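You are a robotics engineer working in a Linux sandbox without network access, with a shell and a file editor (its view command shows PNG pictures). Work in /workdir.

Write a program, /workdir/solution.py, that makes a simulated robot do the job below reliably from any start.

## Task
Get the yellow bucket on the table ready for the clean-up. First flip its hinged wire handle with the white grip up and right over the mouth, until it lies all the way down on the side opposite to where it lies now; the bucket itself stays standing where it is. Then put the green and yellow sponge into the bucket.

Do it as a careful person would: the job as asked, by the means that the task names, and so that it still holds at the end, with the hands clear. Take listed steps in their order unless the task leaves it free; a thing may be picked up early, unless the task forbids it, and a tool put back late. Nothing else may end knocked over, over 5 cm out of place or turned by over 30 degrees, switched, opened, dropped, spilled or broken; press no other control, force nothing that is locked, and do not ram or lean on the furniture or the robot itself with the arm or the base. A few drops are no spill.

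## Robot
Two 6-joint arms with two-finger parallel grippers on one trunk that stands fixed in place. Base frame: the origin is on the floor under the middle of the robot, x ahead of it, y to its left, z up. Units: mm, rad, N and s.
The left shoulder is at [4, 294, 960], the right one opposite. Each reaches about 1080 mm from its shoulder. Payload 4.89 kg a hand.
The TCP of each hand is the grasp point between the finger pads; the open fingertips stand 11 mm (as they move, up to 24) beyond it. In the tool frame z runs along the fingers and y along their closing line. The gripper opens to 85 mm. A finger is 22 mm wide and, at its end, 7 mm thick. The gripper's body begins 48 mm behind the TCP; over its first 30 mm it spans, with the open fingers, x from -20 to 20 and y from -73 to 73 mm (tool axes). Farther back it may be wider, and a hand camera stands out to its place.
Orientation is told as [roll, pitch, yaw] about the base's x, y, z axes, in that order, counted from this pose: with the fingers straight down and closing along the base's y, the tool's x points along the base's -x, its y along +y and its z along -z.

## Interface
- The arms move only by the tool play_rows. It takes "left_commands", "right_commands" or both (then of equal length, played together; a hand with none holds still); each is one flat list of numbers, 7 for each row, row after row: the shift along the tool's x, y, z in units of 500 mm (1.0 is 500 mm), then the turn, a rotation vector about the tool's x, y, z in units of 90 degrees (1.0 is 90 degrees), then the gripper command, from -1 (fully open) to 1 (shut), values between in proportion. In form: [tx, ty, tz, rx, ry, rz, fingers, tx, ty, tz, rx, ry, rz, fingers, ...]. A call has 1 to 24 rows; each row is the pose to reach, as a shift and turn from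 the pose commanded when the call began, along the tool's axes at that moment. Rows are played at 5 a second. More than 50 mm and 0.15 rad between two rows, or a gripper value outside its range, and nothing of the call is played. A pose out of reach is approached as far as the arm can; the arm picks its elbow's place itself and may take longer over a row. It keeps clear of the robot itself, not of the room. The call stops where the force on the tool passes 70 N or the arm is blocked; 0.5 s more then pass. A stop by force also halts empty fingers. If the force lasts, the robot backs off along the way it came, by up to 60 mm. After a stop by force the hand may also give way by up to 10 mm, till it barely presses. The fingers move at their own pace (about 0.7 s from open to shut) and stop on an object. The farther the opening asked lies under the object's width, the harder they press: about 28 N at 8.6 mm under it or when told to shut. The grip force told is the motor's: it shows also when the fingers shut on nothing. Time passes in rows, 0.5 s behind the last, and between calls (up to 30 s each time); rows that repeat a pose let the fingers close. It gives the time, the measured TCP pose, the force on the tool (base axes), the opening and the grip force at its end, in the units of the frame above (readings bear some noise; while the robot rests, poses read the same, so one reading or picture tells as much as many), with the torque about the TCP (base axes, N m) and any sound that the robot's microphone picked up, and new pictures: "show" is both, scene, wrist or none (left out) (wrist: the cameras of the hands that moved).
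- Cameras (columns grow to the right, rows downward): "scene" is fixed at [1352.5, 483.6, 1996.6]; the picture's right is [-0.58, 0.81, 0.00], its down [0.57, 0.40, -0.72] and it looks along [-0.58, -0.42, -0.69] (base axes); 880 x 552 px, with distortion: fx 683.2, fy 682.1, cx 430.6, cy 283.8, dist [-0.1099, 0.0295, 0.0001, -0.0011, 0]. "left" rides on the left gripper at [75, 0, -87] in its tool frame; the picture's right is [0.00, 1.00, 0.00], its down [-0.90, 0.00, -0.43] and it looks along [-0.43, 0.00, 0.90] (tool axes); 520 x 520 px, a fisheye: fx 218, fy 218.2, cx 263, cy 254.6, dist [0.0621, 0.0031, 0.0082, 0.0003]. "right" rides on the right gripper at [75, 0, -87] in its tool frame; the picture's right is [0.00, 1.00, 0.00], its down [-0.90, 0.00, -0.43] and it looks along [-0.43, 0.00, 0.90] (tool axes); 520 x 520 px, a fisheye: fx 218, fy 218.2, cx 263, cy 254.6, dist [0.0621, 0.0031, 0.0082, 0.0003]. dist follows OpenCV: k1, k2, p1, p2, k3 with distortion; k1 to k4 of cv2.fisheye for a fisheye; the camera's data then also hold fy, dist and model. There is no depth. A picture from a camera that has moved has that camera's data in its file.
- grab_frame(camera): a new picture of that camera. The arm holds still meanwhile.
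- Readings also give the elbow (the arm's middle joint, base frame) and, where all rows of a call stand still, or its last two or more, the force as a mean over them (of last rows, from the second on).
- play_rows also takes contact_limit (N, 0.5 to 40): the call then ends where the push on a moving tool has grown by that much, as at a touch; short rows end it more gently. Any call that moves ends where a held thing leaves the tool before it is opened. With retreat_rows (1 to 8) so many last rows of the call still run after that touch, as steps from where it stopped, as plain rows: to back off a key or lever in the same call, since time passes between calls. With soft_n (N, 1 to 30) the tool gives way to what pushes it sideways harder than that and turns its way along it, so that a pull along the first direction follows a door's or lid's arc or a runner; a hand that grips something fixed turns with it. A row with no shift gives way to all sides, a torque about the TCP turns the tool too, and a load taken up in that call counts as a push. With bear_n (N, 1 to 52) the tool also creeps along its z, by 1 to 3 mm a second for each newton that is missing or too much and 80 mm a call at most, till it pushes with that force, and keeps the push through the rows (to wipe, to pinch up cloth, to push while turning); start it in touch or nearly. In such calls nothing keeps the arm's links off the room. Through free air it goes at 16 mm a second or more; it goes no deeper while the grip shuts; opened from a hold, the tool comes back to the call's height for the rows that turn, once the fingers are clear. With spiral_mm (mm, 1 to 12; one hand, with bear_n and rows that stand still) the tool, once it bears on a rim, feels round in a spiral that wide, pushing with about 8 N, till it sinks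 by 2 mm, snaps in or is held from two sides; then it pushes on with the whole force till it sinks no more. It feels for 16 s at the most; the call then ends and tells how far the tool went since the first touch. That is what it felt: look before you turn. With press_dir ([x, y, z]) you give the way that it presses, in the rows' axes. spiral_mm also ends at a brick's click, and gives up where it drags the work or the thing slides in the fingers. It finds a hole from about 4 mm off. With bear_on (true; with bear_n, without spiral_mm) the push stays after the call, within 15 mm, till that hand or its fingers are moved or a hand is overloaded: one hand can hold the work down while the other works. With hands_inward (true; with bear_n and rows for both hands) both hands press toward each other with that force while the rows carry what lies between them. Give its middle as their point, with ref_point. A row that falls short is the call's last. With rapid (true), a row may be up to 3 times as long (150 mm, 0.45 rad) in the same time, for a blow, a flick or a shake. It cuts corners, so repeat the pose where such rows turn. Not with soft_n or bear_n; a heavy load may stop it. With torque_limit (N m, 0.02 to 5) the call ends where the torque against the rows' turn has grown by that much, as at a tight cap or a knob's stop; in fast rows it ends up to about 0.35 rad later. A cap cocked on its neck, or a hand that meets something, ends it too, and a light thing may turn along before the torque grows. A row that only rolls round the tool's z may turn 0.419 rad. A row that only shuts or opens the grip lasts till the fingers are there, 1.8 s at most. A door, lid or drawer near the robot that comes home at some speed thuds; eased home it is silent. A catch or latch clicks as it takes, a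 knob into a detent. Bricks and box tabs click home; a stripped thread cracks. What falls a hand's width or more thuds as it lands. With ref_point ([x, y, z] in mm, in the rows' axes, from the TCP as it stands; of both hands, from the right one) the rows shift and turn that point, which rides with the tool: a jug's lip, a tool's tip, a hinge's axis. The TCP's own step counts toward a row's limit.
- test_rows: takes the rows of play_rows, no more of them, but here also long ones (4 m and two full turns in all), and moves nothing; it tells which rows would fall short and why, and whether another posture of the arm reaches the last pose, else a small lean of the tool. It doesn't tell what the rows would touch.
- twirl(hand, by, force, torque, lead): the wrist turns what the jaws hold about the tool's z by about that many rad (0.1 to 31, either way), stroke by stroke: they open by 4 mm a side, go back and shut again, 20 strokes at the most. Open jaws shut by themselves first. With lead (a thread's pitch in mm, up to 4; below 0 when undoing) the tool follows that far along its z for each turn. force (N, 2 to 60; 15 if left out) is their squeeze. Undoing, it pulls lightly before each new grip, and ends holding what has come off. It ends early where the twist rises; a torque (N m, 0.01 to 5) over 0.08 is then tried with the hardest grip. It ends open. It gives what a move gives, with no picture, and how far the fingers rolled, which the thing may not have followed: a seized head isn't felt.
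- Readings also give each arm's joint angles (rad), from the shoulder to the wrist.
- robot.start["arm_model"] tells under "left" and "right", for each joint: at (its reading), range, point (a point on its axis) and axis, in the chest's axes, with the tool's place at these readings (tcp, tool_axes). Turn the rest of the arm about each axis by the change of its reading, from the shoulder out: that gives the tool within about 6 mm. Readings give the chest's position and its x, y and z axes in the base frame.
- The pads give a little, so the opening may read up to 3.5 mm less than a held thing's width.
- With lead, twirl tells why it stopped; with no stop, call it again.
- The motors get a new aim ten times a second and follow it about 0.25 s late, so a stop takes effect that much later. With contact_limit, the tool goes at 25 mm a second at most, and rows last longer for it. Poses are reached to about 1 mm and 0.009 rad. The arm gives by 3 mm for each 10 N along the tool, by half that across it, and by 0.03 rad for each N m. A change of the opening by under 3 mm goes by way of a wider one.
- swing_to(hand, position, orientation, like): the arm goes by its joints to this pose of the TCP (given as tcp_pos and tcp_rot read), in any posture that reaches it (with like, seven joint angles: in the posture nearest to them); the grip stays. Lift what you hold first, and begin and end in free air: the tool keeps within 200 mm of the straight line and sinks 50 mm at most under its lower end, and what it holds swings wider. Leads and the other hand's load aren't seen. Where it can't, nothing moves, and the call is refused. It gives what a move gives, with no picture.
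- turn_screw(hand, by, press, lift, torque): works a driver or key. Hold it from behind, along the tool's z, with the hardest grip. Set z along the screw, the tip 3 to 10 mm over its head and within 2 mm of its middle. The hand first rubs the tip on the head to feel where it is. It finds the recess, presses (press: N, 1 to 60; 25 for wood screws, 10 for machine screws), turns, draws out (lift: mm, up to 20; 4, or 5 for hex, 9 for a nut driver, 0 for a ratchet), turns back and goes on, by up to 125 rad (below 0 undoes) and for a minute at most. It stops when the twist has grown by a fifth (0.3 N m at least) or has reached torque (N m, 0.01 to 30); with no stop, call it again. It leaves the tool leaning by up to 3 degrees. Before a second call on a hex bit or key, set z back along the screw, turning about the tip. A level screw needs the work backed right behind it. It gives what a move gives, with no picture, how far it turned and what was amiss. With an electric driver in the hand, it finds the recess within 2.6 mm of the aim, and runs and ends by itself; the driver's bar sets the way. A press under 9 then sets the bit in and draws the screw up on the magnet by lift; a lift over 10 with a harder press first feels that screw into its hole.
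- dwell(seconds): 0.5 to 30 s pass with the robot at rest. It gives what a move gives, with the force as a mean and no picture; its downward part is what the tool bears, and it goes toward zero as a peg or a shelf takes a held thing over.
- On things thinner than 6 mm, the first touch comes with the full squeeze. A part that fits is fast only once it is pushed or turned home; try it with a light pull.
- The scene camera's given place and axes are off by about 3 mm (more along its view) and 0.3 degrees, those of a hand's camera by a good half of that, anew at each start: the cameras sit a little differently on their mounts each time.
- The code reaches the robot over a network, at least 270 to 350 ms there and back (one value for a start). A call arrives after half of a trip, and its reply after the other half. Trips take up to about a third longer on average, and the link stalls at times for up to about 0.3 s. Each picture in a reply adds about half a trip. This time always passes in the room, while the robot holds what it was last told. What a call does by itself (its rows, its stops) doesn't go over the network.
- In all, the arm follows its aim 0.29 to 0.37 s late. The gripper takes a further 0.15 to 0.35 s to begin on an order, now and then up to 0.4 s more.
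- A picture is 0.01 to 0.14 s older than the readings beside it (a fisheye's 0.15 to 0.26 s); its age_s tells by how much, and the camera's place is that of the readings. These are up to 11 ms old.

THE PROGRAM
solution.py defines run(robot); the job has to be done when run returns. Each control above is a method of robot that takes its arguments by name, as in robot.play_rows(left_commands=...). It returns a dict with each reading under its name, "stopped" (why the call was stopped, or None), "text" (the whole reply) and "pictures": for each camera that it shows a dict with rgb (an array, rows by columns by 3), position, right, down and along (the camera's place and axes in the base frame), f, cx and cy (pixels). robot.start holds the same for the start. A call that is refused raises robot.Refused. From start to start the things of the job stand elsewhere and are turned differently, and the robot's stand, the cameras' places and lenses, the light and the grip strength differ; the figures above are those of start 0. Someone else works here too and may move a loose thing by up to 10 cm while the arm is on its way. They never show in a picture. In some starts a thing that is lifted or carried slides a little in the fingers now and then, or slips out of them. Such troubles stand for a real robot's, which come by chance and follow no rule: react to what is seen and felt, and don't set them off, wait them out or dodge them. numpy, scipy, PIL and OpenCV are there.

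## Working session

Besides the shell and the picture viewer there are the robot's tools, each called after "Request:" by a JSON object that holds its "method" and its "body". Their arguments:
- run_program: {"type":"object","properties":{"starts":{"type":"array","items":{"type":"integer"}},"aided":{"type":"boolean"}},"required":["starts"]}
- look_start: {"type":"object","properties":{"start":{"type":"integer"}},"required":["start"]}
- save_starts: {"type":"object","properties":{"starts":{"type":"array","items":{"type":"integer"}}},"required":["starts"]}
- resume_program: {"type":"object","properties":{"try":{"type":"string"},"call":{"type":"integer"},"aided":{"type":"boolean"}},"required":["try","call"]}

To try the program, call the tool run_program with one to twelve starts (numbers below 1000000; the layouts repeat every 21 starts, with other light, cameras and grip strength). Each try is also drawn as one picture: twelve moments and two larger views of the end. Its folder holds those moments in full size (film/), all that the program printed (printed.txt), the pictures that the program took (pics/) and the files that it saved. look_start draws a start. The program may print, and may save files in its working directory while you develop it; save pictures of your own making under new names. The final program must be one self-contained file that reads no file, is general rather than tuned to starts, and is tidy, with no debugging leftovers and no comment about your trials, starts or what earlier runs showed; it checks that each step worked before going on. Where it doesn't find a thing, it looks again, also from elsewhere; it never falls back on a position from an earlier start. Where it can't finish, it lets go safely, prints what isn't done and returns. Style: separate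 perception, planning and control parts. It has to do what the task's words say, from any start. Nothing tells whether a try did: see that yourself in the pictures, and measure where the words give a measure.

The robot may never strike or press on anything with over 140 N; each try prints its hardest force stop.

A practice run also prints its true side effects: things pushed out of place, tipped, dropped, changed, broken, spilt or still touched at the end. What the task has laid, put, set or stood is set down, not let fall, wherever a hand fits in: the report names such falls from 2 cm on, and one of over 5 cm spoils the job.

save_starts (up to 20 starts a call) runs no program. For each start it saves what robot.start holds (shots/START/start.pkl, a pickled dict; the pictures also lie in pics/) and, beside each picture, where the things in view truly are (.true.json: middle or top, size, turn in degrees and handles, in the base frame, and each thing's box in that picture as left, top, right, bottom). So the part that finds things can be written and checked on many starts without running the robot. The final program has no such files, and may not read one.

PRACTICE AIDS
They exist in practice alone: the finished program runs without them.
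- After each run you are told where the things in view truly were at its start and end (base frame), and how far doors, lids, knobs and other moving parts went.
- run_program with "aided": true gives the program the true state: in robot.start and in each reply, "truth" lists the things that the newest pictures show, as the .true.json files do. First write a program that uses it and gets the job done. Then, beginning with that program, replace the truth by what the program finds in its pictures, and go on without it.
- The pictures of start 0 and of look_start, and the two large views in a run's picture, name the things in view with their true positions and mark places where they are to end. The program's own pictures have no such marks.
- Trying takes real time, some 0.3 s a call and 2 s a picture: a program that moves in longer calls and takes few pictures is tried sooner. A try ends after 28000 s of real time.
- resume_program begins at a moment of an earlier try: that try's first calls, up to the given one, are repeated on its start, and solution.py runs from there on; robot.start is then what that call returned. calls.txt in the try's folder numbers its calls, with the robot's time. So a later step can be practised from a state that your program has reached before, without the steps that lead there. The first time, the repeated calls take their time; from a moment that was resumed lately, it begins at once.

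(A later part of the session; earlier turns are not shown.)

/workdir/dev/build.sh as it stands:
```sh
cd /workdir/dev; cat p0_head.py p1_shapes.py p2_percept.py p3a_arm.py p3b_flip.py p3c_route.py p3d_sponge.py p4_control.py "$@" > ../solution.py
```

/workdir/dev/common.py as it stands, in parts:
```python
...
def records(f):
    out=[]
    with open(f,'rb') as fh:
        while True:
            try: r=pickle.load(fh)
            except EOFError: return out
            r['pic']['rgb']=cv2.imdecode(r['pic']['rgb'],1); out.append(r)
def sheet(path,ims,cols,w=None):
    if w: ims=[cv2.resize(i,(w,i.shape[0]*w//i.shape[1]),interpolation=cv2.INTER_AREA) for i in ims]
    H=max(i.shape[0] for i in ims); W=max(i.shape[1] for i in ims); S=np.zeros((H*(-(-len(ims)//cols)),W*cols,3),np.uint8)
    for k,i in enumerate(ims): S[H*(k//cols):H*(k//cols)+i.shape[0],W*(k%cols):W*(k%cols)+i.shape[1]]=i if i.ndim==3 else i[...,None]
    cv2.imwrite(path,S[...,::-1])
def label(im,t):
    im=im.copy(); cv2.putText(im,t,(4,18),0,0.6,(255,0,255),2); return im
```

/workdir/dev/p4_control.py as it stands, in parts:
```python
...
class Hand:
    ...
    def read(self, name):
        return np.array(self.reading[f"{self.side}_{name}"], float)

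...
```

```bash
cd /workdir/dev; cat p3c_route.py p3d_sponge.py p4_control.py
```

```text
@dataclass
class Surroundings:
    """What a travelling arm has to keep clear of."""
    bucket: Bucket
    handle: float
    other_arm: tuple


def body_balls(arm, joints, gap, load=None):
    """Middles and radii of the balls of arm, hand and the sponge held (given in the tool's frame)."""
    hand = hand_balls(gap)
    if load is not None:
        hand = np.vstack([hand, np.c_[load.corners(), np.full(8, 2.0)]])
    middles, radii = arm.balls(joints)
    return (np.concatenate([middles, carry(*arm.pose(joints), hand[:, :3])], -2),
            np.concatenate([radii, hand[:, 3]]))


def travel_room(arm, joints, gap, around, load=None):
    """For each posture, the least room that is left to each kind of obstacle."""
    middles, radii = body_balls(arm, joints, gap, load)
    bucket, (others, other_radii) = around.bucket, around.other_arm
    to_bucket = np.minimum(bucket.distance(middles), bucket.handle_distance(middles, around.handle))
    to_clutter = middles[..., 2] - bucket.table_z - 100
    to_mast = np.hypot(middles[..., 0] + 30, middles[..., 1]) - 130
    to_other = (norm(middles[..., None, :] - others) - other_radii).min(-1) - 20
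    rooms = [(d - radii).min(-1) for d in (to_bucket, to_clutter, to_mast, to_other)]
    return np.stack(rooms + [arm.freedom(joints) + 30], -1)


def joint_line(arm, a, b, pace):
    """Postures from a (left out) to b, so close that the tool steps `pace` mm at most."""
    shares = np.linspace(0, 1, 200)
    position, axes = arm.pose(a + np.outer(shares, b - a))
    turn = Rotation.from_matrix(np.swapaxes(axes[:-1], -1, -2) @ axes[1:]).magnitude()
    effort = np.maximum(norm(np.diff(position, axis=0)) / pace, turn / 0.12) + 1e-6
    effort = np.r_[0, np.cumsum(np.maximum(effort, abs(b - a).max() / 200 / 0.2))]
    marks = np.linspace(0, effort[-1], int(np.ceil(effort[-1])) + 1)[1:]
    return a + np.outer(np.interp(marks, effort, shares), b - a)


def plan_route(arm, start, goal, gap, around, load=None, pace=42.0):
    """The poses of a clear way between two postures, by way of raised ones if need be; or None."""
    room = travel_room(arm, np.array([start, goal]), gap, around, load)
    wanted = np.minimum(np.minimum(0.7 * room, room - 3), 30)

    def raised(joints):
        position, axes = arm.pose(joints)
        inward, aside = level(bearing(arm.base - position)), level(bearing(position - around.bucket.top))
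        shifts = np.array([up * UP + back * inward + away * aside for away in (0, 70) for up, back in (
            (60, 0), (140, 0), (120, 100), (250, 50), (250, 200), (400, 100), (400, 300))])
        postures, reach = arm.solve(position + shifts, np.broadcast_to(axes, (len(shifts), 3, 3)))
        return [joints, *postures[reach > 10]]

    def clear(line, least):
        in_range = ((line > arm.low - 0.03) & (line < arm.high + 0.03)).all()
        return in_range and (travel_room(arm, line, gap, around, load) >= least).all()

    exits = [q for q in raised(start) if clear(joint_line(arm, start, q, 15), wanted[0])]
    entries = [q for q in raised(goal) if clear(joint_line(arm, q, goal, 15), wanted[1])]
    ways = sorted(([start, a, b, goal] for a in exits for b in entries),
                  key=lambda way: norm(np.diff(way, axis=0)).sum())
    for way in ways:
        if clear(joint_line(arm, way[1], way[2], 25), 30):
            lines = [joint_line(arm, a, b, pace) for a, b in zip(way, way[1:]) if norm(a - b) > 1e-6]
            return [(*arm.pose(q), gap) for line in lines for q in line]
    return None


def plan_looks(arms, bucket, target, radius, direction, rolls=(-1.5, -0.75, 0.0, 0.75, 1.5)):
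    """For each arm that has one, best first, a posture that shows a ball to the hand's camera.

    The fingers point at the ball, which keeps them out of its picture, from as near to `direction` as can be.
    """
    tilt, azimuth, distance, roll = grid(np.radians([1, 7, 14, 22, 30, 40, 52, 64, 76]),
                                         np.radians(np.arange(0, 360, 20)), np.array([2.0, 2.3, 2.8]), rolls)
    looks = []
    for arm in arms:
        ahead = bearing(target - arm.base)
        outward = np.sin(tilt)[:, None] * level(ahead + azimuth) + np.outer(np.cos(tilt), UP)
        axes = frame(-outward, np.cross(outward, level(ahead + np.pi / 2)))
        axes = axes @ Rotation.from_rotvec(np.outer(roll, UP)).as_matrix()
        position = target + (distance * radius)[:, None] * outward - axes @ CAMERA_PLACE
        joints, cost = arm_cost(arm, position, axes, bucket)
        cost += hand_cost(position, axes, MAX_GAP, bucket, 6) + shortfall(position[:, 2] - bucket.table_z, 170, 200)
        cost += 6 * norm(outward - unit(direction)) + distance + 0.1 * abs(roll)
        if np.isfinite(cost.min()):
            looks.append((cost.min(), arm, joints[cost.argmin()]))
    return [look[1:] for look in sorted(looks, key=lambda look: look[0])]


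@dataclass
class Pick:
    """A grasp: the pose, the gap that squeezes the sponge, and the sponge in the tool's frame."""
    arm: Arm
    position: np.ndarray
    axes: np.ndarray
    gap: float
    load: Sponge
    cost: float


HOVER = 80.0


def table_work_cost(arm, position, axes, bucket):
    """How badly coming straight down to these tool poses strains the arm or crowds other things.

    A hand that leans is best laid back toward the robot, over the table's near edge.
    """
    path = position + np.array([0, 0.5, 1])[:, None, None] * HOVER * UP
    path_axes = np.broadcast_to(axes, (3, *axes.shape))
    cost = (arm_cost(arm, path, path_axes, bucket)[1] + 2 * hand_cost(path, path_axes, MAX_GAP, bucket, 2)).max(0)
    lean = axes[..., 2] * [1, 1, 0]
    return cost + norm(lean) - dot(lean, level(bearing(position)))


def plan_picks(arms, sponge, bucket, leans):
    """Grasps at an end of the sponge, best first, with the hand leaning back by one of these angles."""
    upright = sponge.upright_axis
    flat = [k for k in range(3) if k != upright]
    picks = []
    for arm, lean, (across, along), sign in itertools.product(arms, leans, (flat, flat[::-1]), (-1, 1)):
        if across == 0:
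            continue
        ahead = level(bearing(sign * sponge.axes[:, along]))
        gap = 0.58 * SPONGE_SIZE[across]
        axes = frame(np.sin(lean) * ahead - np.cos(lean) * UP, ahead)
        pad = sponge.middle + (SPONGE_SIZE[upright] / 2 - PAD_HALF) * UP
        if lean:
            pad = pad - (SPONGE_SIZE[along] / 2 - 20) * ahead
        position = pad - (fingertip(gap) - PAD_HALF) * axes[:, 2]
        cost = table_work_cost(arm, position[None], axes[None], bucket)[0] + gap / 20 + 2 * abs(lean - leans[0])
        if np.isfinite(cost):
            picks.append(Pick(arm, position, axes, gap, sponge.relative_to(position, axes), cost))
    return sorted(picks, key=lambda pick: pick.cost)


def plan_standing(pick, place, bucket):
    """The tool pose that stands the sponge, held by this grasp, on its free end at a place; or None."""
    free_end = np.sign(pick.load.middle @ pick.load.axes[:, 0])
    turns = np.radians(np.arange(0, 360, 15))
    stood = frame(level(turns), -free_end * UP)
    axes = stood @ pick.load.axes.T
    position = np.r_[place[:2], bucket.table_z + SPONGE_SIZE[0] / 2] - axes @ pick.load.middle
    roll = pick.arm.solve(position, axes)[0] - pick.arm.solve(pick.position, pick.axes)[0]
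    cost = table_work_cost(pick.arm, position, axes, bucket) + 0.1 * norm(roll)
    return (position[cost.argmin()], axes[cost.argmin()]) if np.isfinite(cost.min()) else None


@dataclass
class Lowering:
    """Tool poses from over the bucket's mouth down to where the sponge is let go, and its height there."""
    poses: list
    height: float
    cost: float

    RELEASE_GAP = 48.0


def plan_lowering(arm, load, bucket):
    """The way into the bucket that stands the sponge on its floor, or most nearly; None if there is none."""
    heights = [305, 270, 235, 200, 165, 130, 100, 75, 55, 40, 28, 18, 11, 5, 0]
    options = (np.radians(np.arange(-12, 61, 6)), np.arange(-96, 49, 12.0), np.arange(-24, 25, 12.0))
    pitch, forward, sideways = grid(*options)
    d = bucket.top - arm.base
    ahead = level(bearing(d) - arm.mirror[1] * np.arcsin(arm.offsets[2] / np.hypot(d[0], d[1])))
    place = np.outer(forward, ahead) + np.outer(sideways, np.cross(UP, ahead))
    best = None
    for roll in np.radians([0, -60, 60, -120, 120, -160, 160]):
        axes = frame(np.outer(np.sin(pitch), ahead) - np.outer(np.cos(pitch), UP), -ahead)
        axes = axes @ Rotation.from_rotvec(roll * UP).as_matrix()
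        corners = carry(place, axes, load.corners())
        lowest = corners[..., 2].min(-1)
        spread = np.hypot(corners[..., 0], corners[..., 1]).max(-1)
        tipping = abs((axes @ load.axes)[:, 2, 1:]) @ (SPONGE_SIZE[0] / SPONGE_SIZE[1:])
        positions = [bucket.top + place + np.outer(h - BUCKET_DEPTH - lowest, UP) for h in heights]
        joints, costs = zip(*[arm_cost(arm, p, axes, bucket) for p in positions])
        costs = [cost + hand_cost(p, axes, Lowering.RELEASE_GAP, bucket, 1.5)
                 + shortfall(FLOOR_RADIUS + h / 15 - spread, 8, 30) for cost, p, h in zip(costs, positions, heights)]
        totals, before = cheapest_tracks([c / 3 for c in costs], joints, [len(o) for o in options])
        for stage, height in enumerate(heights):
            total = totals[stage] + costs[stage] + height / 4 + 4 * tipping ** 2
            if np.isfinite(total.min()) and (best is None or total.min() < best.cost):
                track = backtrack(before, stage, total.argmin())
                best = Lowering([(positions[s][c], axes[c]) for s, c in enumerate(track)], height, total.min())
    return best


# ----------------------------------------------------------------------------- control

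def straight(start, goal, step):
    """Waypoints (position, axes, gap) on the line from one waypoint to another."""
    turn = Rotation.from_matrix(start[1].T @ goal[1]).as_rotvec()
    count = int(np.ceil(max(norm(goal[0] - start[0]) / step, norm(turn) / 0.12, 1)))
    return [(start[0] + s * (goal[0] - start[0]), start[1] @ Rotation.from_rotvec(s * turn).as_matrix(), goal[2])
            for s in np.arange(1, count + 1) / count]


class Hand:
    """Moves one hand through waypoints (position, axes, gap) and keeps its readings."""
    ROWS, LONGEST_STEP = 24, 48.0

    def __init__(self, robot, side):
        self.robot, self.side = robot, side
        self.arm = Arm(robot.start, side)
        self.reading = robot.start
        self.aim = (*self.pose, MAX_GAP)
        self.home = self.joints

    def read(self, name):
        return np.array(self.reading[f"{self.side}_{name}"], float)

    @property
    def pose(self):
        turn = Rotation.from_euler("xyz", self.read("tcp_rot")).as_matrix()
        return self.read("tcp_pos"), turn @ np.diag([-1.0, 1.0, -1.0])

    @property
    def joints(self):
        return self.arm.solve(*self.pose)[0]

    @property
    def gap(self):
        return float(self.read("finger_gap"))

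    def rows(self, waypoints):
        position, axes, _ = self.aim
        rows = [np.r_[(p - position) @ axes / 500, Rotation.from_matrix(axes.T @ r).as_rotvec() / (np.pi / 2),
                      np.clip(1 - 2 * gap / MAX_GAP, -1, 1)] for p, r, gap in waypoints]
        return {f"{self.side}_commands": np.concatenate(rows).tolist()}

    def follow(self, waypoints, **options):
        """Plays the waypoints. Gives None if the last was reached, else what went wrong."""
        steps = []
        for waypoint in waypoints:
            steps += straight(steps[-1] if steps else self.aim, waypoint, self.LONGEST_STEP)
        calls = -(-len(steps) // self.ROWS)
        for call in range(calls):
            part = steps[call * len(steps) // calls:(call + 1) * len(steps) // calls]
            self.reading = self.robot.play_rows(**self.rows(part), **options)
            position, axes = self.pose
            astray = Rotation.from_matrix(axes.T @ part[-1][1]).magnitude()
            missed = norm(position - part[-1][0]) > 12 or astray > 0.06
            if self.reading["stopped"] or missed:
                self.aim = (position, axes, part[-1][2])
                return self.reading["stopped"] or "the arm fell short of its aim"
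            self.aim = part[-1]
        return None

    def go(self, waypoints, **options):
        failure = self.follow(waypoints, **options)
        if failure:
            raise Trouble(f"{self.side} hand: {failure}")

    def set_gap(self, gap):
        self.go([(*self.aim[:2], gap)])

    def picture(self, camera=None):
        camera = camera or self.side
        self.shot = self.robot.grab_frame(camera=camera)
        return View(self.shot["pictures"][camera])
```

```bash
cd /workdir/dev; cat exp7.py; echo -----------; cat exp8.py; echo -----------; cat common.py
```

```text
def truth(r):
    return {x['name']: x for x in r['truth']}
class View:
    def __init__(self, p): pass
def true_bucket(d):
    return Bucket(np.array(d['bucket handle']['pivot'])+[0,0,20.],np.radians(d['bucket']['yaw']+90))
def true_sponge(d):
    c=np.array(d['sponge']['corners']); e1,e2=(c[1]-c[0])*[1,1,0],(c[2]-c[1])*[1,1,0]
    return Sponge(np.array(d['sponge']['centre']),frame(UP,e1 if norm(e1)>norm(e2) else e2))

def run(robot):
    np.set_printoptions(precision=1,suppress=True,linewidth=170)
    T=truth(robot.start); b=true_bucket(T); sp=true_sponge(T)
    H = {s: Hand(robot, s) for s in SIDES}; arms=[h.arm for h in H.values()]
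    st={'handle':HANDLE_STOP,'parked':set()}
    def other(h): return H['left' if h.side == 'right' else 'right']
    def route(h,q,gap,load=None):
        o=other(h); ar = Surroundings(b, st['handle'], body_balls(o.arm, o.joints, MAX_GAP))
        w = plan_route(h.arm, h.joints, q, gap, ar, load)
        if w is None: raise Trouble('no route')
        h.go(w+w[-1:]); st['parked'].discard(h.side)
    def travel(h, q, gap=MAX_GAP, load=None):
        o=other(h)
        if o.side not in st['parked']:
            route(o,Arm.PARKED,MAX_GAP); st['parked'].add(o.side)
        route(h,q,gap,load)
    def pic(h,tag,cam=None):
        h.picture(cam); t=truth(h.shot); T.update(t)
        import pickle
        P=dict(h.shot['pictures'][cam or h.side]); P['rgb']=cv2.imencode('.png',P['rgb'])[1]
        with open('data.pkl','ab') as fh: pickle.dump(dict(tag=tag,pic=P,truth=dict(T),pose=h.pose,gap=h.gap,side=h.side,extra=st.get('extra')),fh)
        if tag in ('crown','end','floor'): print(tag,'t',h.reading['clock'],'gap',h.gap,h.read('finger_force'),'F',h.read('force'),'|',t.get('bucket',{}).get('centre'),t.get('bucket',{}).get('yaw'),t.get('bucket handle',{}).get('now'),'|',t.get('sponge',{}).get('centre'),t.get('sponge',{}).get('top_z'))
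    def look():
        A,q=plan_looks(arms,b,b.top,185,np.arange(200,421,20.0))[0]; h=H[A.side]; travel(h,q); pic(h,'look')
    look(); b=true_bucket(T)
    f=plan_flips(arms,b,HANDLE_STOP,-HANDLE_STOP)[0]; h=H[f.arm.side]
    travel(h,h.arm.solve(*f.enter[0][:2])[0],f.enter[0][2]); pic(h,'standoff'); pic(h,'scene_standoff','scene')
    if norm(true_bucket(T).top-b.top)>5: print('BUCKET MOVED'); return
    h.go(f.enter); pic(h,'entered')
    n=len(f.arc)//2
    h.go(f.arc[:n]); pic(h,'crown'); h.go(f.arc[n:]); pic(h,'end'); h.go(f.leave); pic(h,'left'); pic(h,'scene_left','scene')
    st['handle']=-HANDLE_STOP
    look(); pic(h,'scene','scene'); sp=true_sponge(T)
    for _ in range(3):
        for p in plan_picks(arms,sp,b,np.radians([45,35,25])):
            w=plan_standing(p,sp.middle,b)
            if w: break
        h=H[p.arm.side]; st['extra']=(p.load.middle,p.load.axes)
        travel(h,h.arm.solve(p.position+HOVER*UP,p.axes)[0]); pic(h,'hover')
        s2=true_sponge(T)
        if norm(s2.middle-sp.middle)<4: break
        print('SPONGE MOVED'); sp=s2
    h.go(straight(h.aim,(p.position,p.axes,MAX_GAP),25)); pic(h,'down')
    if norm(true_sponge(T).middle-sp.middle)>5: print('SPONGE MOVED LATE'); return
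    h.set_gap(p.gap); pic(h,'closed')
    h.go([(p.position+HOVER*UP,p.axes,p.gap)]); pic(h,'lifted')
    q0=h.joints; q1=h.arm.solve(w[0]+50*UP,w[1])[0]
    h.go([(*h.arm.pose(q),p.gap) for q in joint_line(h.arm,q0,q1,40)]); pic(h,'rolled')
    h.go([(w[0]+12*UP,w[1],p.gap)]); h.follow([(w[0]-1*UP,w[1],p.gap)],contact_limit=3); pic(h,'stood')
    h.set_gap(MAX_GAP); pic(h,'open')
    h.go([(h.aim[0]-45*w[1][:,2],w[1],MAX_GAP)]); pic(h,'back'); pic(h,'scene_back','scene')
    s2=p.load.moved(*w); s2=Sponge(np.array(T['sponge']['centre'],float),s2.axes)
    if T['sponge']['top_z']<860: print('TOPPLED'); return
    opts=[]
    for A in arms:
        pp=[x for x in plan_picks(arms,s2,b,[0]) if x.arm is A]
        l=plan_lowering(A,pp[0].load,b) if pp else None
        if l: opts.append((pp[0].cost+l.cost,pp[0],l))
    _,p,l=min(opts,key=lambda o:o[0]); h=H[p.arm.side]; st['extra']=(p.load.middle,p.load.axes)
    travel(h,h.arm.solve(p.position+HOVER*UP,p.axes)[0]); pic(h,'hover2')
    h.go(straight(h.aim,(p.position,p.axes,MAX_GAP),25)); pic(h,'down2')
    h.set_gap(p.gap); pic(h,'closed2')
    h.go([(p.position+HOVER*UP,p.axes,p.gap)]); pic(h,'lifted2')
    travel(h,h.arm.solve(*l.poses[0])[0],p.gap,p.load); pic(h,'over')
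    W=[(a,r,p.gap) for a,r in l.poses]
    h.go(W[:-3]); print(l.height,h.follow(W[-3:],contact_limit=3),h.pose[0]-W[-1][0]); pic(h,'floor')
    h.set_gap(48); pic(h,'released')
    h.go([(a,r,48) for a,r,_ in W[::-1]]); pic(h,'out'); look()
-----------

def truth(r):
    return {x['name']: x for x in r['truth']}
def true_bucket(d):
    return Bucket(np.array(d['bucket handle']['pivot'])+[0,0,20.],np.radians(d['bucket']['yaw']+90))
def true_sponge(d):
    c=np.array(d['sponge']['corners']); e1,e2=(c[1]-c[0])*[1,1,0],(c[2]-c[1])*[1,1,0]
    return Sponge(np.array(d['sponge']['centre']),frame(UP,e1 if norm(e1)>norm(e2) else e2))

def run(robot):
    np.set_printoptions(precision=1,suppress=True,linewidth=170)
    T=truth(robot.start); b=true_bucket(T); sp=true_sponge(T)
    H = {s: Hand(robot, s) for s in SIDES}; arms=[h.arm for h in H.values()]
    st={'handle':HANDLE_STOP,'parked':set()}
    def other(h): return H['left' if h.side == 'right' else 'right']
    def route(h,q,gap,load=None):
        o=other(h); ar = Surroundings(b, st['handle'], body_balls(o.arm, o.joints, MAX_GAP))
        w = plan_route(h.arm, h.joints, q, gap, ar, load)
        if w is None: raise Trouble('no route')
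        h.go(w+w[-1:]); st['parked'].discard(h.side)
    def travel(h, q, gap=MAX_GAP, load=None):
        o=other(h)
        if o.side not in st['parked']:
            route(o,Arm.PARKED,MAX_GAP); st['parked'].add(o.side)
        route(h,q,gap,load)
    def pic(h,tag,cam=None):
        h.picture(cam); t=truth(h.shot); T.update(t)
        import pickle
        P=dict(h.shot['pictures'][cam or h.side]); P['rgb']=cv2.imencode('.png',P['rgb'])[1]
        with open('data.pkl','ab') as fh: pickle.dump(dict(tag=tag,pic=P,truth=dict(T),pose=h.pose,gap=h.gap,side=h.side,extra=st.get('extra')),fh)
        if tag in ('crown','end','floor'): print(tag,'t',h.reading['clock'],'gap',h.gap,h.read('finger_force'),'F',h.read('force'),'|',t.get('bucket',{}).get('centre'),t.get('bucket',{}).get('yaw'),t.get('bucket handle',{}).get('now'),'|',t.get('sponge',{}).get('centre'),t.get('sponge',{}).get('top_z'))
    for roll in (1.57,-1.57):
        A,q=plan_looks(arms if roll>0 else [A],b,b.top,160,UP,(roll,))[0]; h=H[A.side]; travel(h,q)
        for k in range(2):
            pic(h,'look'); v=View(h.shot['pictures'][h.side]); e,su,ri=find_spout(v,find_bucket(v))
            print(A.side,(v.eye-b.top),'err',e.top-b.top,np.degrees(wrap(e.spout-b.spout)).round(1),round(su,2),round(ri,2))
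    f=plan_flips(arms,b,HANDLE_STOP,-HANDLE_STOP)[0]; h=H[f.arm.side]
    travel(h,h.arm.solve(*f.enter[0][:2])[0],f.enter[0][2]); pic(h,'standoff')
    h.go(f.enter); out=[]
    for k in range(0,len(f.arc),3):
        h.go(f.arc[k:k+3]); h.picture('scene'); t=truth(h.shot); 
        if 'bucket handle' in t:
            e=true_bucket(t); out.append('%.0f:%s'%(t['bucket handle']['now'],','.join('%.0f'%x for x in ((e.top-b.top)@level(b.spout),(e.top-b.top)@level(b.spout+np.pi/2),np.degrees(wrap(e.spout-b.spout))))))
    h.go(f.leave); print(*out)
-----------
import pickle,time,sys,json,glob,os
exec(''.join(open('/workdir/dev/'+f).read() for f in('p0_head.py','p1_shapes.py','p2_percept.py','p3a_arm.py','p3b_flip.py','p3c_route.py','p3d_sponge.py') if os.path.exists('/workdir/dev/'+f)))
def true_things(d):
    b=Bucket(np.array(d['bucket handle']['pivot'])+[0,0,20.],np.radians(d['bucket']['yaw']+90))
    if 'sponge' not in d: return b,None
    c=np.array(d['sponge']['corners']); e1,e2=(c[1]-c[0])*[1,1,0],(c[2]-c[1])*[1,1,0]
    return b,Sponge(np.array(d['sponge']['centre']),frame(UP,e1 if norm(e1)>norm(e2) else e2))
def layout(s):
    return true_things({x['name']:x for x in json.load(open(f'/workdir/shots/{s}/pics/000_scene.true.json'))['things']})
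def start(s): return pickle.load(open(f'/workdir/shots/{s}/start.pkl','rb'))
np.set_printoptions(precision=1,suppress=True,linewidth=190)
def records(f):
    out=[]
    with open(f,'rb') as fh:
        while True:
            try: r=pickle.load(fh)
            except EOFError: return out
            r['pic']['rgb']=cv2.imdecode(r['pic']['rgb'],1); out.append(r)
def sheet(path,ims,cols,w=None):
    if w: ims=[cv2.resize(i,(w,i.shape[0]*w//i.shape[1]),interpolation=cv2.INTER_AREA) for i in ims]
    H=max(i.shape[0] for i in ims); W=max(i.shape[1] for i in ims); S=np.zeros((H*(-(-len(ims)//cols)),W*cols,3),np.uint8)
    for k,i in enumerate(ims): S[H*(k//cols):H*(k//cols)+i.shape[0],W*(k%cols):W*(k%cols)+i.shape[1]]=i if i.ndim==3 else i[...,None]
    cv2.imwrite(path,S[...,::-1])
def label(im,t):
    im=im.copy(); cv2.putText(im,t,(4,18),0,0.6,(255,0,255),2); return im
```

```bash
cd /workdir; sh dev/build.sh exp8.py; python -c "import solution"; ls data runs | head -80
```

```text
data:
a22.pkl
a23.pkl
a24.pkl
a25.pkl
a26.pkl
a27.pkl
a28.pkl
a29.pkl
a30.pkl
a31.pkl
a32.pkl
a33.pkl
a34.pkl
a35.pkl
a37.pkl
a38.pkl
a39.pkl
a40.pkl
a41.pkl

runs:
003_start6
004_start6
005_start6
006_start6
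007_start6
008_start6
009_start6
010_start6
011_start6
012_start15
012_start6
013_start15
013_start6
014_start0
014_start15
015_start22
015_start23
015_start24
015_start25
015_start26
015_start27
015_start28
016_start29
016_start30
016_start31
016_start32
016_start33
016_start34
016_start35
016_start37
016_start38
016_start39
016_start40
016_start41
017_start22
017_start29
017_start30
017_start35
017_start36
017_start40
017_start41
017_start42
```

Request:
{"method": "run_program", "body": {"starts": [29,30,36,41,35,42,23,26,27], "aided": true}}

```text
start 29: the program ran to its end; ended at 65 s after 42 calls; force stops 0; side effects: none; picture: runs/018_start29/film.png
truly, at the start (base frame, mm): bucket handle middle [898.0, -67.0, 1018.0], turned to 93.0 degrees (shut 93.0, open -93.0); sponge middle [471.0, 190.0, 796.0]; bucket middle [860.0, -194.0, 912.0], turned 163.0 degrees
truly, at the end (base frame, mm): bucket handle middle [821.0, -321.0, 1018.0], turned to -93.0 degrees (shut 93.0, open -93.0); sponge middle [471.0, 190.0, 796.0]; bucket middle [860.0, -194.0, 912.0], turned 163.0 degrees
truly, parts that move: bucket handle turns from 93 (shut) to -93 (open) degrees: 93 at the start, -93 to 93 on the way, -93 at the end
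right [-120.9    8.9  297.1] err [-0.2  1.1  0.6] -1.2 0.95 0.81
right [-121.     8.8  297.1] err [-0.2  1.   0.7] -0.6 0.95 0.81
right [-120.9    8.   296.6] err [-0.9 -1.9  0.4] -0.7 0.95 0.81
right [-120.9    8.   296.7] err [-0.9 -1.8  0.5] -0.7 0.96 0.81
86:0,0,0 74:0,0,0 61:0,0,0 48:0,0,0 35:0,0,0 22:0,0,0 12:0,0,0 1:0,0,0 -26:0,0,0 -36:0,0,0 -47:0,0,0 -59:0,0,0 -72:0,0,0 -86:0,0,0 -93:0,0,0

start 30: the program ran to its end; ended at 80 s after 44 calls; force stops 0; side effects: none; picture: runs/018_start30/film.png
truly, at the start (base frame, mm): bucket handle middle [1031.0, -46.0, 1018.0], turned to 93.0 degrees (shut 93.0, open -93.0); sponge middle [578.0, 87.0, 796.0]; bucket middle [931.0, -134.0, 912.0], turned 131.0 degrees
truly, at the end (base frame, mm): bucket handle middle [832.0, -221.0, 1018.0], turned to -93.0 degrees (shut 93.0, open -93.0); sponge middle [578.0, 87.0, 796.0]; bucket middle [932.0, -133.0, 912.0], turned 131.0 degrees
truly, parts that move: bucket handle turns from 93 (shut) to -93 (open) degrees: 93 at the start, -93 to 93 on the way, -93 at the end
right [-126.9  -96.7  277.9] err [ 2.1  1.  -3.5] 1.6 0.93 0.82
right [-126.9  -96.7  278. ] err [ 2.2  0.9 -3.4] 0.8 0.93 0.81
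right [-125.8  -98.5  278.4] err [ 3.   3.2 -1.3] 0.7 0.95 0.82
right [-125.9  -98.5  278.4] err [ 2.9  3.2 -1.4] 0.7 0.95 0.82
84:0,0,0 72:0,0,0 60:0,0,0 47:-1,1,0 34:-1,1,0 22:-1,1,0 12:-1,1,0 1:-1,1,0 -26:-1,1,0 -37:-1,1,0 -47:-1,1,0 -60:-1,1,0 -72:0,0,0 -86:-1,-0,0 -93:-1,-0,0

start 36: the program ran to its end; ended at 72 s after 43 calls; force stops 0; side effects: none; picture: runs/018_start36/film.png
truly, at the start (base frame, mm): bucket handle middle [1099.0, -349.0, 1018.0], turned to 93.0 degrees (shut 93.0, open -93.0); sponge middle [448.0, 104.0, 796.0]; bucket middle [1025.0, -240.0, 912.0], turned 34.0 degrees
truly, at the end (base frame, mm): bucket handle middle [949.0, -130.0, 1018.0], turned to -93.0 degrees (shut 93.0, open -93.0); sponge middle [448.0, 104.0, 796.0]; bucket middle [1025.0, -240.0, 912.0], turned 35.0 degrees; bamboo swirl stick middle [790.0, 73.0, 782.0], turned -42.0 degrees
truly, parts that move: bucket handle turns from 93 (shut) to -93 (open) degrees: 93 at the start, -93 to 93 on the way, -93 at the end
right [-158.4  -30.6  277.3] err [-1.   0.3 -0.3] -0.4 0.94 0.79
right [-158.6  -30.5  277.6] err [-1.4  0.4  0.2] -0.3 0.94 0.79
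right [-156.7  -30.9  277.3] err [ 0.5 -2.4  1.1] -0.2 0.94 0.79
right [-156.8  -30.9  277.3] err [ 0.4 -2.3  1.2] -0.5 0.94 0.79
86:0,0,0 73:0,0,1 60:1,-1,1 48:1,-1,1 35:1,-1,1 23:1,-1,1 12:1,-1,1 1:1,-1,1 -26:1,-1,1 -36:1,-1,1 -47:1,-1,1 -59:1,-1,1 -72:1,-1,1 -85:1,-1,1 -93:0,0,1

start 41: the program ran to its end; ended at 64 s after 40 calls; force stops 0; side effects: none; picture: runs/018_start41/film.png
truly, at the start (base frame, mm): bucket handle middle [780.0, -52.0, 1018.0], turned to 93.0 degrees (shut 93.0, open -93.0); sponge middle [605.0, 175.0, 796.0]; bucket middle [905.0, -96.0, 912.0], turned -109.0 degrees
truly, at the end (base frame, mm): bucket handle middle [1030.0, -140.0, 1018.0], turned to -93.0 degrees (shut 93.0, open -93.0); sponge middle [605.0, 175.0, 796.0]; bucket middle [905.0, -96.0, 912.0], turned -109.0 degrees; cup of red pearl paint middle [1201.0, -217.0, 816.0], turned -165.0 degrees
truly, parts that move: bucket handle turns from 93 (shut) to -93 (open) degrees: 93 at the start, -93 to 93 on the way, -93 at the end
right [-114.5  -42.6  298.6] err [-0.8  1.7  0.4] 0.9 0.97 0.85
right [-114.6  -42.5  298.7] err [-0.8  1.9  0.8] -0.4 0.97 0.85
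right [-113.5  -43.8  298.1] err [-2.3 -3.5 -0.4] -0.4 0.97 0.84
right [-113.6  -43.8  298.1] err [-2.4 -3.5 -0.3] 0.5 0.97 0.84
85:0,0,0 72:0,0,0 60:0,0,0 48:0,0,0 35:0,0,0 23:0,0,0 12:0,0,0 0:0,0,0 -26:0,0,0 -38:0,0,0 -49:0,0,0 -61:0,0,0 -73:0,0,0 -85:0,0,0

start 35: the program ran to its end; ended at 68 s after 39 calls; force stops 0; side effects: none; picture: runs/018_start35/film.png
truly, at the start (base frame, mm): bucket handle middle [845.0, -315.0, 1018.0], turned to 93.0 degrees (shut 93.0, open -93.0); sponge middle [552.0, 173.0, 796.0]; bucket middle [938.0, -221.0, 912.0], turned -45.0 degrees
truly, at the end (base frame, mm): bucket handle middle [1032.0, -129.0, 1018.0], turned to -93.0 degrees (shut 93.0, open -93.0); sponge middle [552.0, 173.0, 796.0]; bucket middle [938.0, -222.0, 912.0], turned -45.0 degrees; upturned small cup middle [1254.0, 25.0, 810.0], turned 25.0 degrees
truly, parts that move: bucket handle turns from 93 (shut) to -93 (open) degrees: 93 at the start, -93 to 93 on the way, -93 at the end
right [-118.8  -30.8  296.2] err [ 0.3 -0.7 -1.1] 1.6 0.94 0.82
right [-118.9  -30.8  296.1] err [ 0.4 -0.7 -1.1] 2.0 0.94 0.81
right [-117.9  -27.3  297.8] err [ 2.3 -2.6  0.2] 1.2 0.96 0.83
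right [-117.8  -27.3  297.7] err [ 2.5 -2.6  0.1] 1.2 0.96 0.84
85:0,0,0 72:0,0,0 59:0,0,0 47:0,0,0 34:0,0,0 23:0,0,0 12:0,0,0 0:0,0,0 -27:0,0,0 -38:1,-1,0 -50:0,-1,0 -64:0,-1,0 -76:0,-1,0

start 42: the program ran to its end; ended at 74 s after 43 calls; force stops 0; side effects: none; picture: runs/018_start42/film.png
truly, at the start (base frame, mm): bucket handle middle [930.0, -232.0, 1018.0], turned to 93.0 degrees (shut 93.0, open -93.0); sponge middle [500.0, 244.0, 796.0]; bucket middle [838.0, -136.0, 912.0], turned 44.0 degrees
truly, at the end (base frame, mm): bucket handle middle [746.0, -41.0, 1018.0], turned to -93.0 degrees (shut 93.0, open -93.0); sponge middle [500.0, 244.0, 796.0]; bucket middle [838.0, -136.0, 912.0], turned 44.0 degrees; bamboo swirl stick middle [775.0, 159.0, 782.0], turned -42.0 degrees
truly, parts that move: bucket handle turns from 93 (shut) to -93 (open) degrees: 93 at the start, -93 to 93 on the way, -93 at the end
right [-121.3    3.4  297.3] err [-5.2  1.6 -1.6] -2.3 0.97 0.8
right [-121.3    3.4  297.3] err [-5.1  1.5 -1.7] -2.3 0.97 0.8
right [-121.5   -0.8  296.9] err [ 2.3 -1.7  1.5] -0.8 0.98 0.81
right [-121.5   -0.8  296.9] err [ 2.3 -1.6  1.6] -0.9 0.98 0.81
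85:0,0,0 73:0,0,0 60:0,0,0 47:0,0,0 34:0,0,0 22:0,0,0 11:0,0,0 1:0,0,0 -26:0,0,0 -36:0,0,0 -47:0,0,0 -59:0,0,0 -72:0,0,0 -86:0,0,0 -93:0,0,0

start 23: the program ran to its end; ended at 76 s after 43 calls; force stops 0; side effects: none; picture: runs/018_start23/film.png
truly, at the start (base frame, mm): bucket handle middle [909.0, 1.0, 1018.0], turned to 93.0 degrees (shut 93.0, open -93.0); sponge middle [396.0, 277.0, 796.0]; bucket middle [876.0, -128.0, 912.0], turned 166.0 degrees
truly, at the end (base frame, mm): bucket handle middle [844.0, -257.0, 1018.0], turned to -93.0 degrees (shut 93.0, open -93.0); sponge middle [396.0, 277.0, 796.0]; bucket middle [877.0, -128.0, 912.0], turned 166.0 degrees
truly, parts that move: bucket handle turns from 93 (shut) to -93 (open) degrees: 93 at the start, -93 to 93 on the way, -93 at the end
right [-112.3  -38.1  299. ] err [-5.2  1.4 -1.8] 1.9 0.94 0.8
right [-112.4  -38.1  299.1] err [-5.2  1.3 -1.8] 1.8 0.94 0.81
right [-114.2  -40.3  297.6] err [2.4 0.2 1.1] 1.0 0.95 0.81
right [-114.2  -40.3  297.6] err [2.3 0.3 1.1] 1.2 0.95 0.79
84:0,0,0 72:0,0,0 59:0,0,0 47:0,0,0 34:0,0,0 22:0,0,0 12:0,0,0 1:0,0,0 -26:0,0,0 -37:0,0,0 -48:0,0,0 -61:0,0,0 -73:0,0,0 -86:0,0,0 -93:-0,1,0

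start 26: the program ran to its end; ended at 71 s after 43 calls; force stops 0; side effects: none; picture: runs/018_start26/film.png
truly, at the start (base frame, mm): bucket handle middle [862.0, -21.0, 1018.0], turned to 93.0 degrees (shut 93.0, open -93.0); sponge middle [561.0, 192.0, 796.0]; bucket middle [809.0, -143.0, 912.0], turned 157.0 degrees
truly, at the end (base frame, mm): bucket handle middle [756.0, -263.0, 1018.0], turned to -93.0 degrees (shut 93.0, open -93.0); sponge middle [561.0, 192.0, 796.0]; bucket middle [809.0, -142.0, 912.0], turned 156.0 degrees
truly, parts that move: bucket handle turns from 93 (shut) to -93 (open) degrees: 93 at the start, -93 to 93 on the way, -93 at the end
right [-71.8 -25.4 310. ] err [ 0.3  2.6 -1.2] 0.6 0.96 0.81
right [-72.  -25.4 310.2] err [ 0.3  2.6 -0.9] 0.6 0.96 0.81
right [-72.1 -27.8 310.9] err [ 3.1 -1.5 -0.4] 0.3 0.97 0.81
right [-72.1 -27.8 311. ] err [ 3.1 -1.5 -0.3] 0.4 0.97 0.81
84:0,0,0 72:0,0,0 59:0,0,0 47:0,0,0 34:0,0,0 22:0,0,0 11:0,0,0 0:0,0,0 -26:0,0,0 -37:0,0,0 -48:0,0,0 -60:0,0,0 -73:0,0,0 -86:-1,-0,-1 -93:-1,-0,-1

start 27: the program ran to its end; ended at 75 s after 44 calls; force stops 0; side effects: none; picture: runs/018_start27/film.png
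truly, at the start (base frame, mm): bucket handle middle [645.0, -183.0, 1018.0], turned to 93.0 degrees (shut 93.0, open -93.0); sponge middle [445.0, 166.0, 796.0]; bucket middle [711.0, -68.0, 912.0], turned -30.0 degrees
truly, at the end (base frame, mm): bucket handle middle [777.0, 48.0, 1018.0], turned to -93.0 degrees (shut 93.0, open -93.0); sponge middle [445.0, 166.0, 796.0]; bucket middle [711.0, -67.0, 912.0], turned -30.0 degrees; bamboo swirl stick middle [746.0, 181.0, 782.0], turned -42.0 degrees; wooden stir stick middle [567.0, 338.0, 781.0], turned -48.0 degrees; wooden stir stick middle [578.0, 366.0, 781.0], turned -41.0 degrees; cup of blue pearl paint middle [637.0, 476.0, 816.0], turned 150.0 degrees
truly, parts that move: bucket handle turns from 93 (shut) to -93 (open) degrees: 93 at the start, -93 to 93 on the way, -93 at the end
right [-33.9 -18.7 314.4] err [ 1.3 -0.9  2.2] -1.0 0.96 0.83
right [-34.1 -18.8 314.5] err [ 1.2 -0.8  2.5] -0.6 0.96 0.83
right [-34.3 -18.2 319.2] err [-0.6 -0.6  2.3] -1.3 0.97 0.85
right [-34.3 -18.3 319.2] err [-0.5 -0.6  2.4] -0.2 0.97 0.81
85:0,0,0 72:0,0,0 60:1,-1,0 47:1,-0,0 35:1,-0,0 22:1,-0,0 12:1,-0,0 2:1,-0,0 -9:1,-0,0 -36:1,-0,0 -46:1,-0,0 -59:1,1,0 -72:1,1,0 -84:1,1,0 -93:1,1,0
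```

```bash
cd /workdir/dev; for s in 29 30 36 41 35 42 23 26 27; do cp ../runs/018_start$s/data.pkl ../data/b$s.pkl; done; cat > t1.py <<'E'
exec(open('/workdir/dev/common.py').read())
R=records('/workdir/data/a29.pkl')
print([r['tag'] for r in R])
ims=[label(r['pic']['rgb'],r['tag']) for r in R if not r['tag'].startswith('scene')]
sheet('/workdir/pics/s1.png',ims,6,330)
E
python t1.py
```

```text
['look', 'standoff', 'scene_standoff', 'entered', 'crown', 'end', 'left', 'scene_left', 'look', 'scene', 'hover', 'down', 'closed', 'lifted', 'rolled', 'stood', 'open', 'back', 'scene_back', 'hover2', 'down2', 'closed2', 'lifted2', 'over', 'floor', 'released', 'out', 'look']
```

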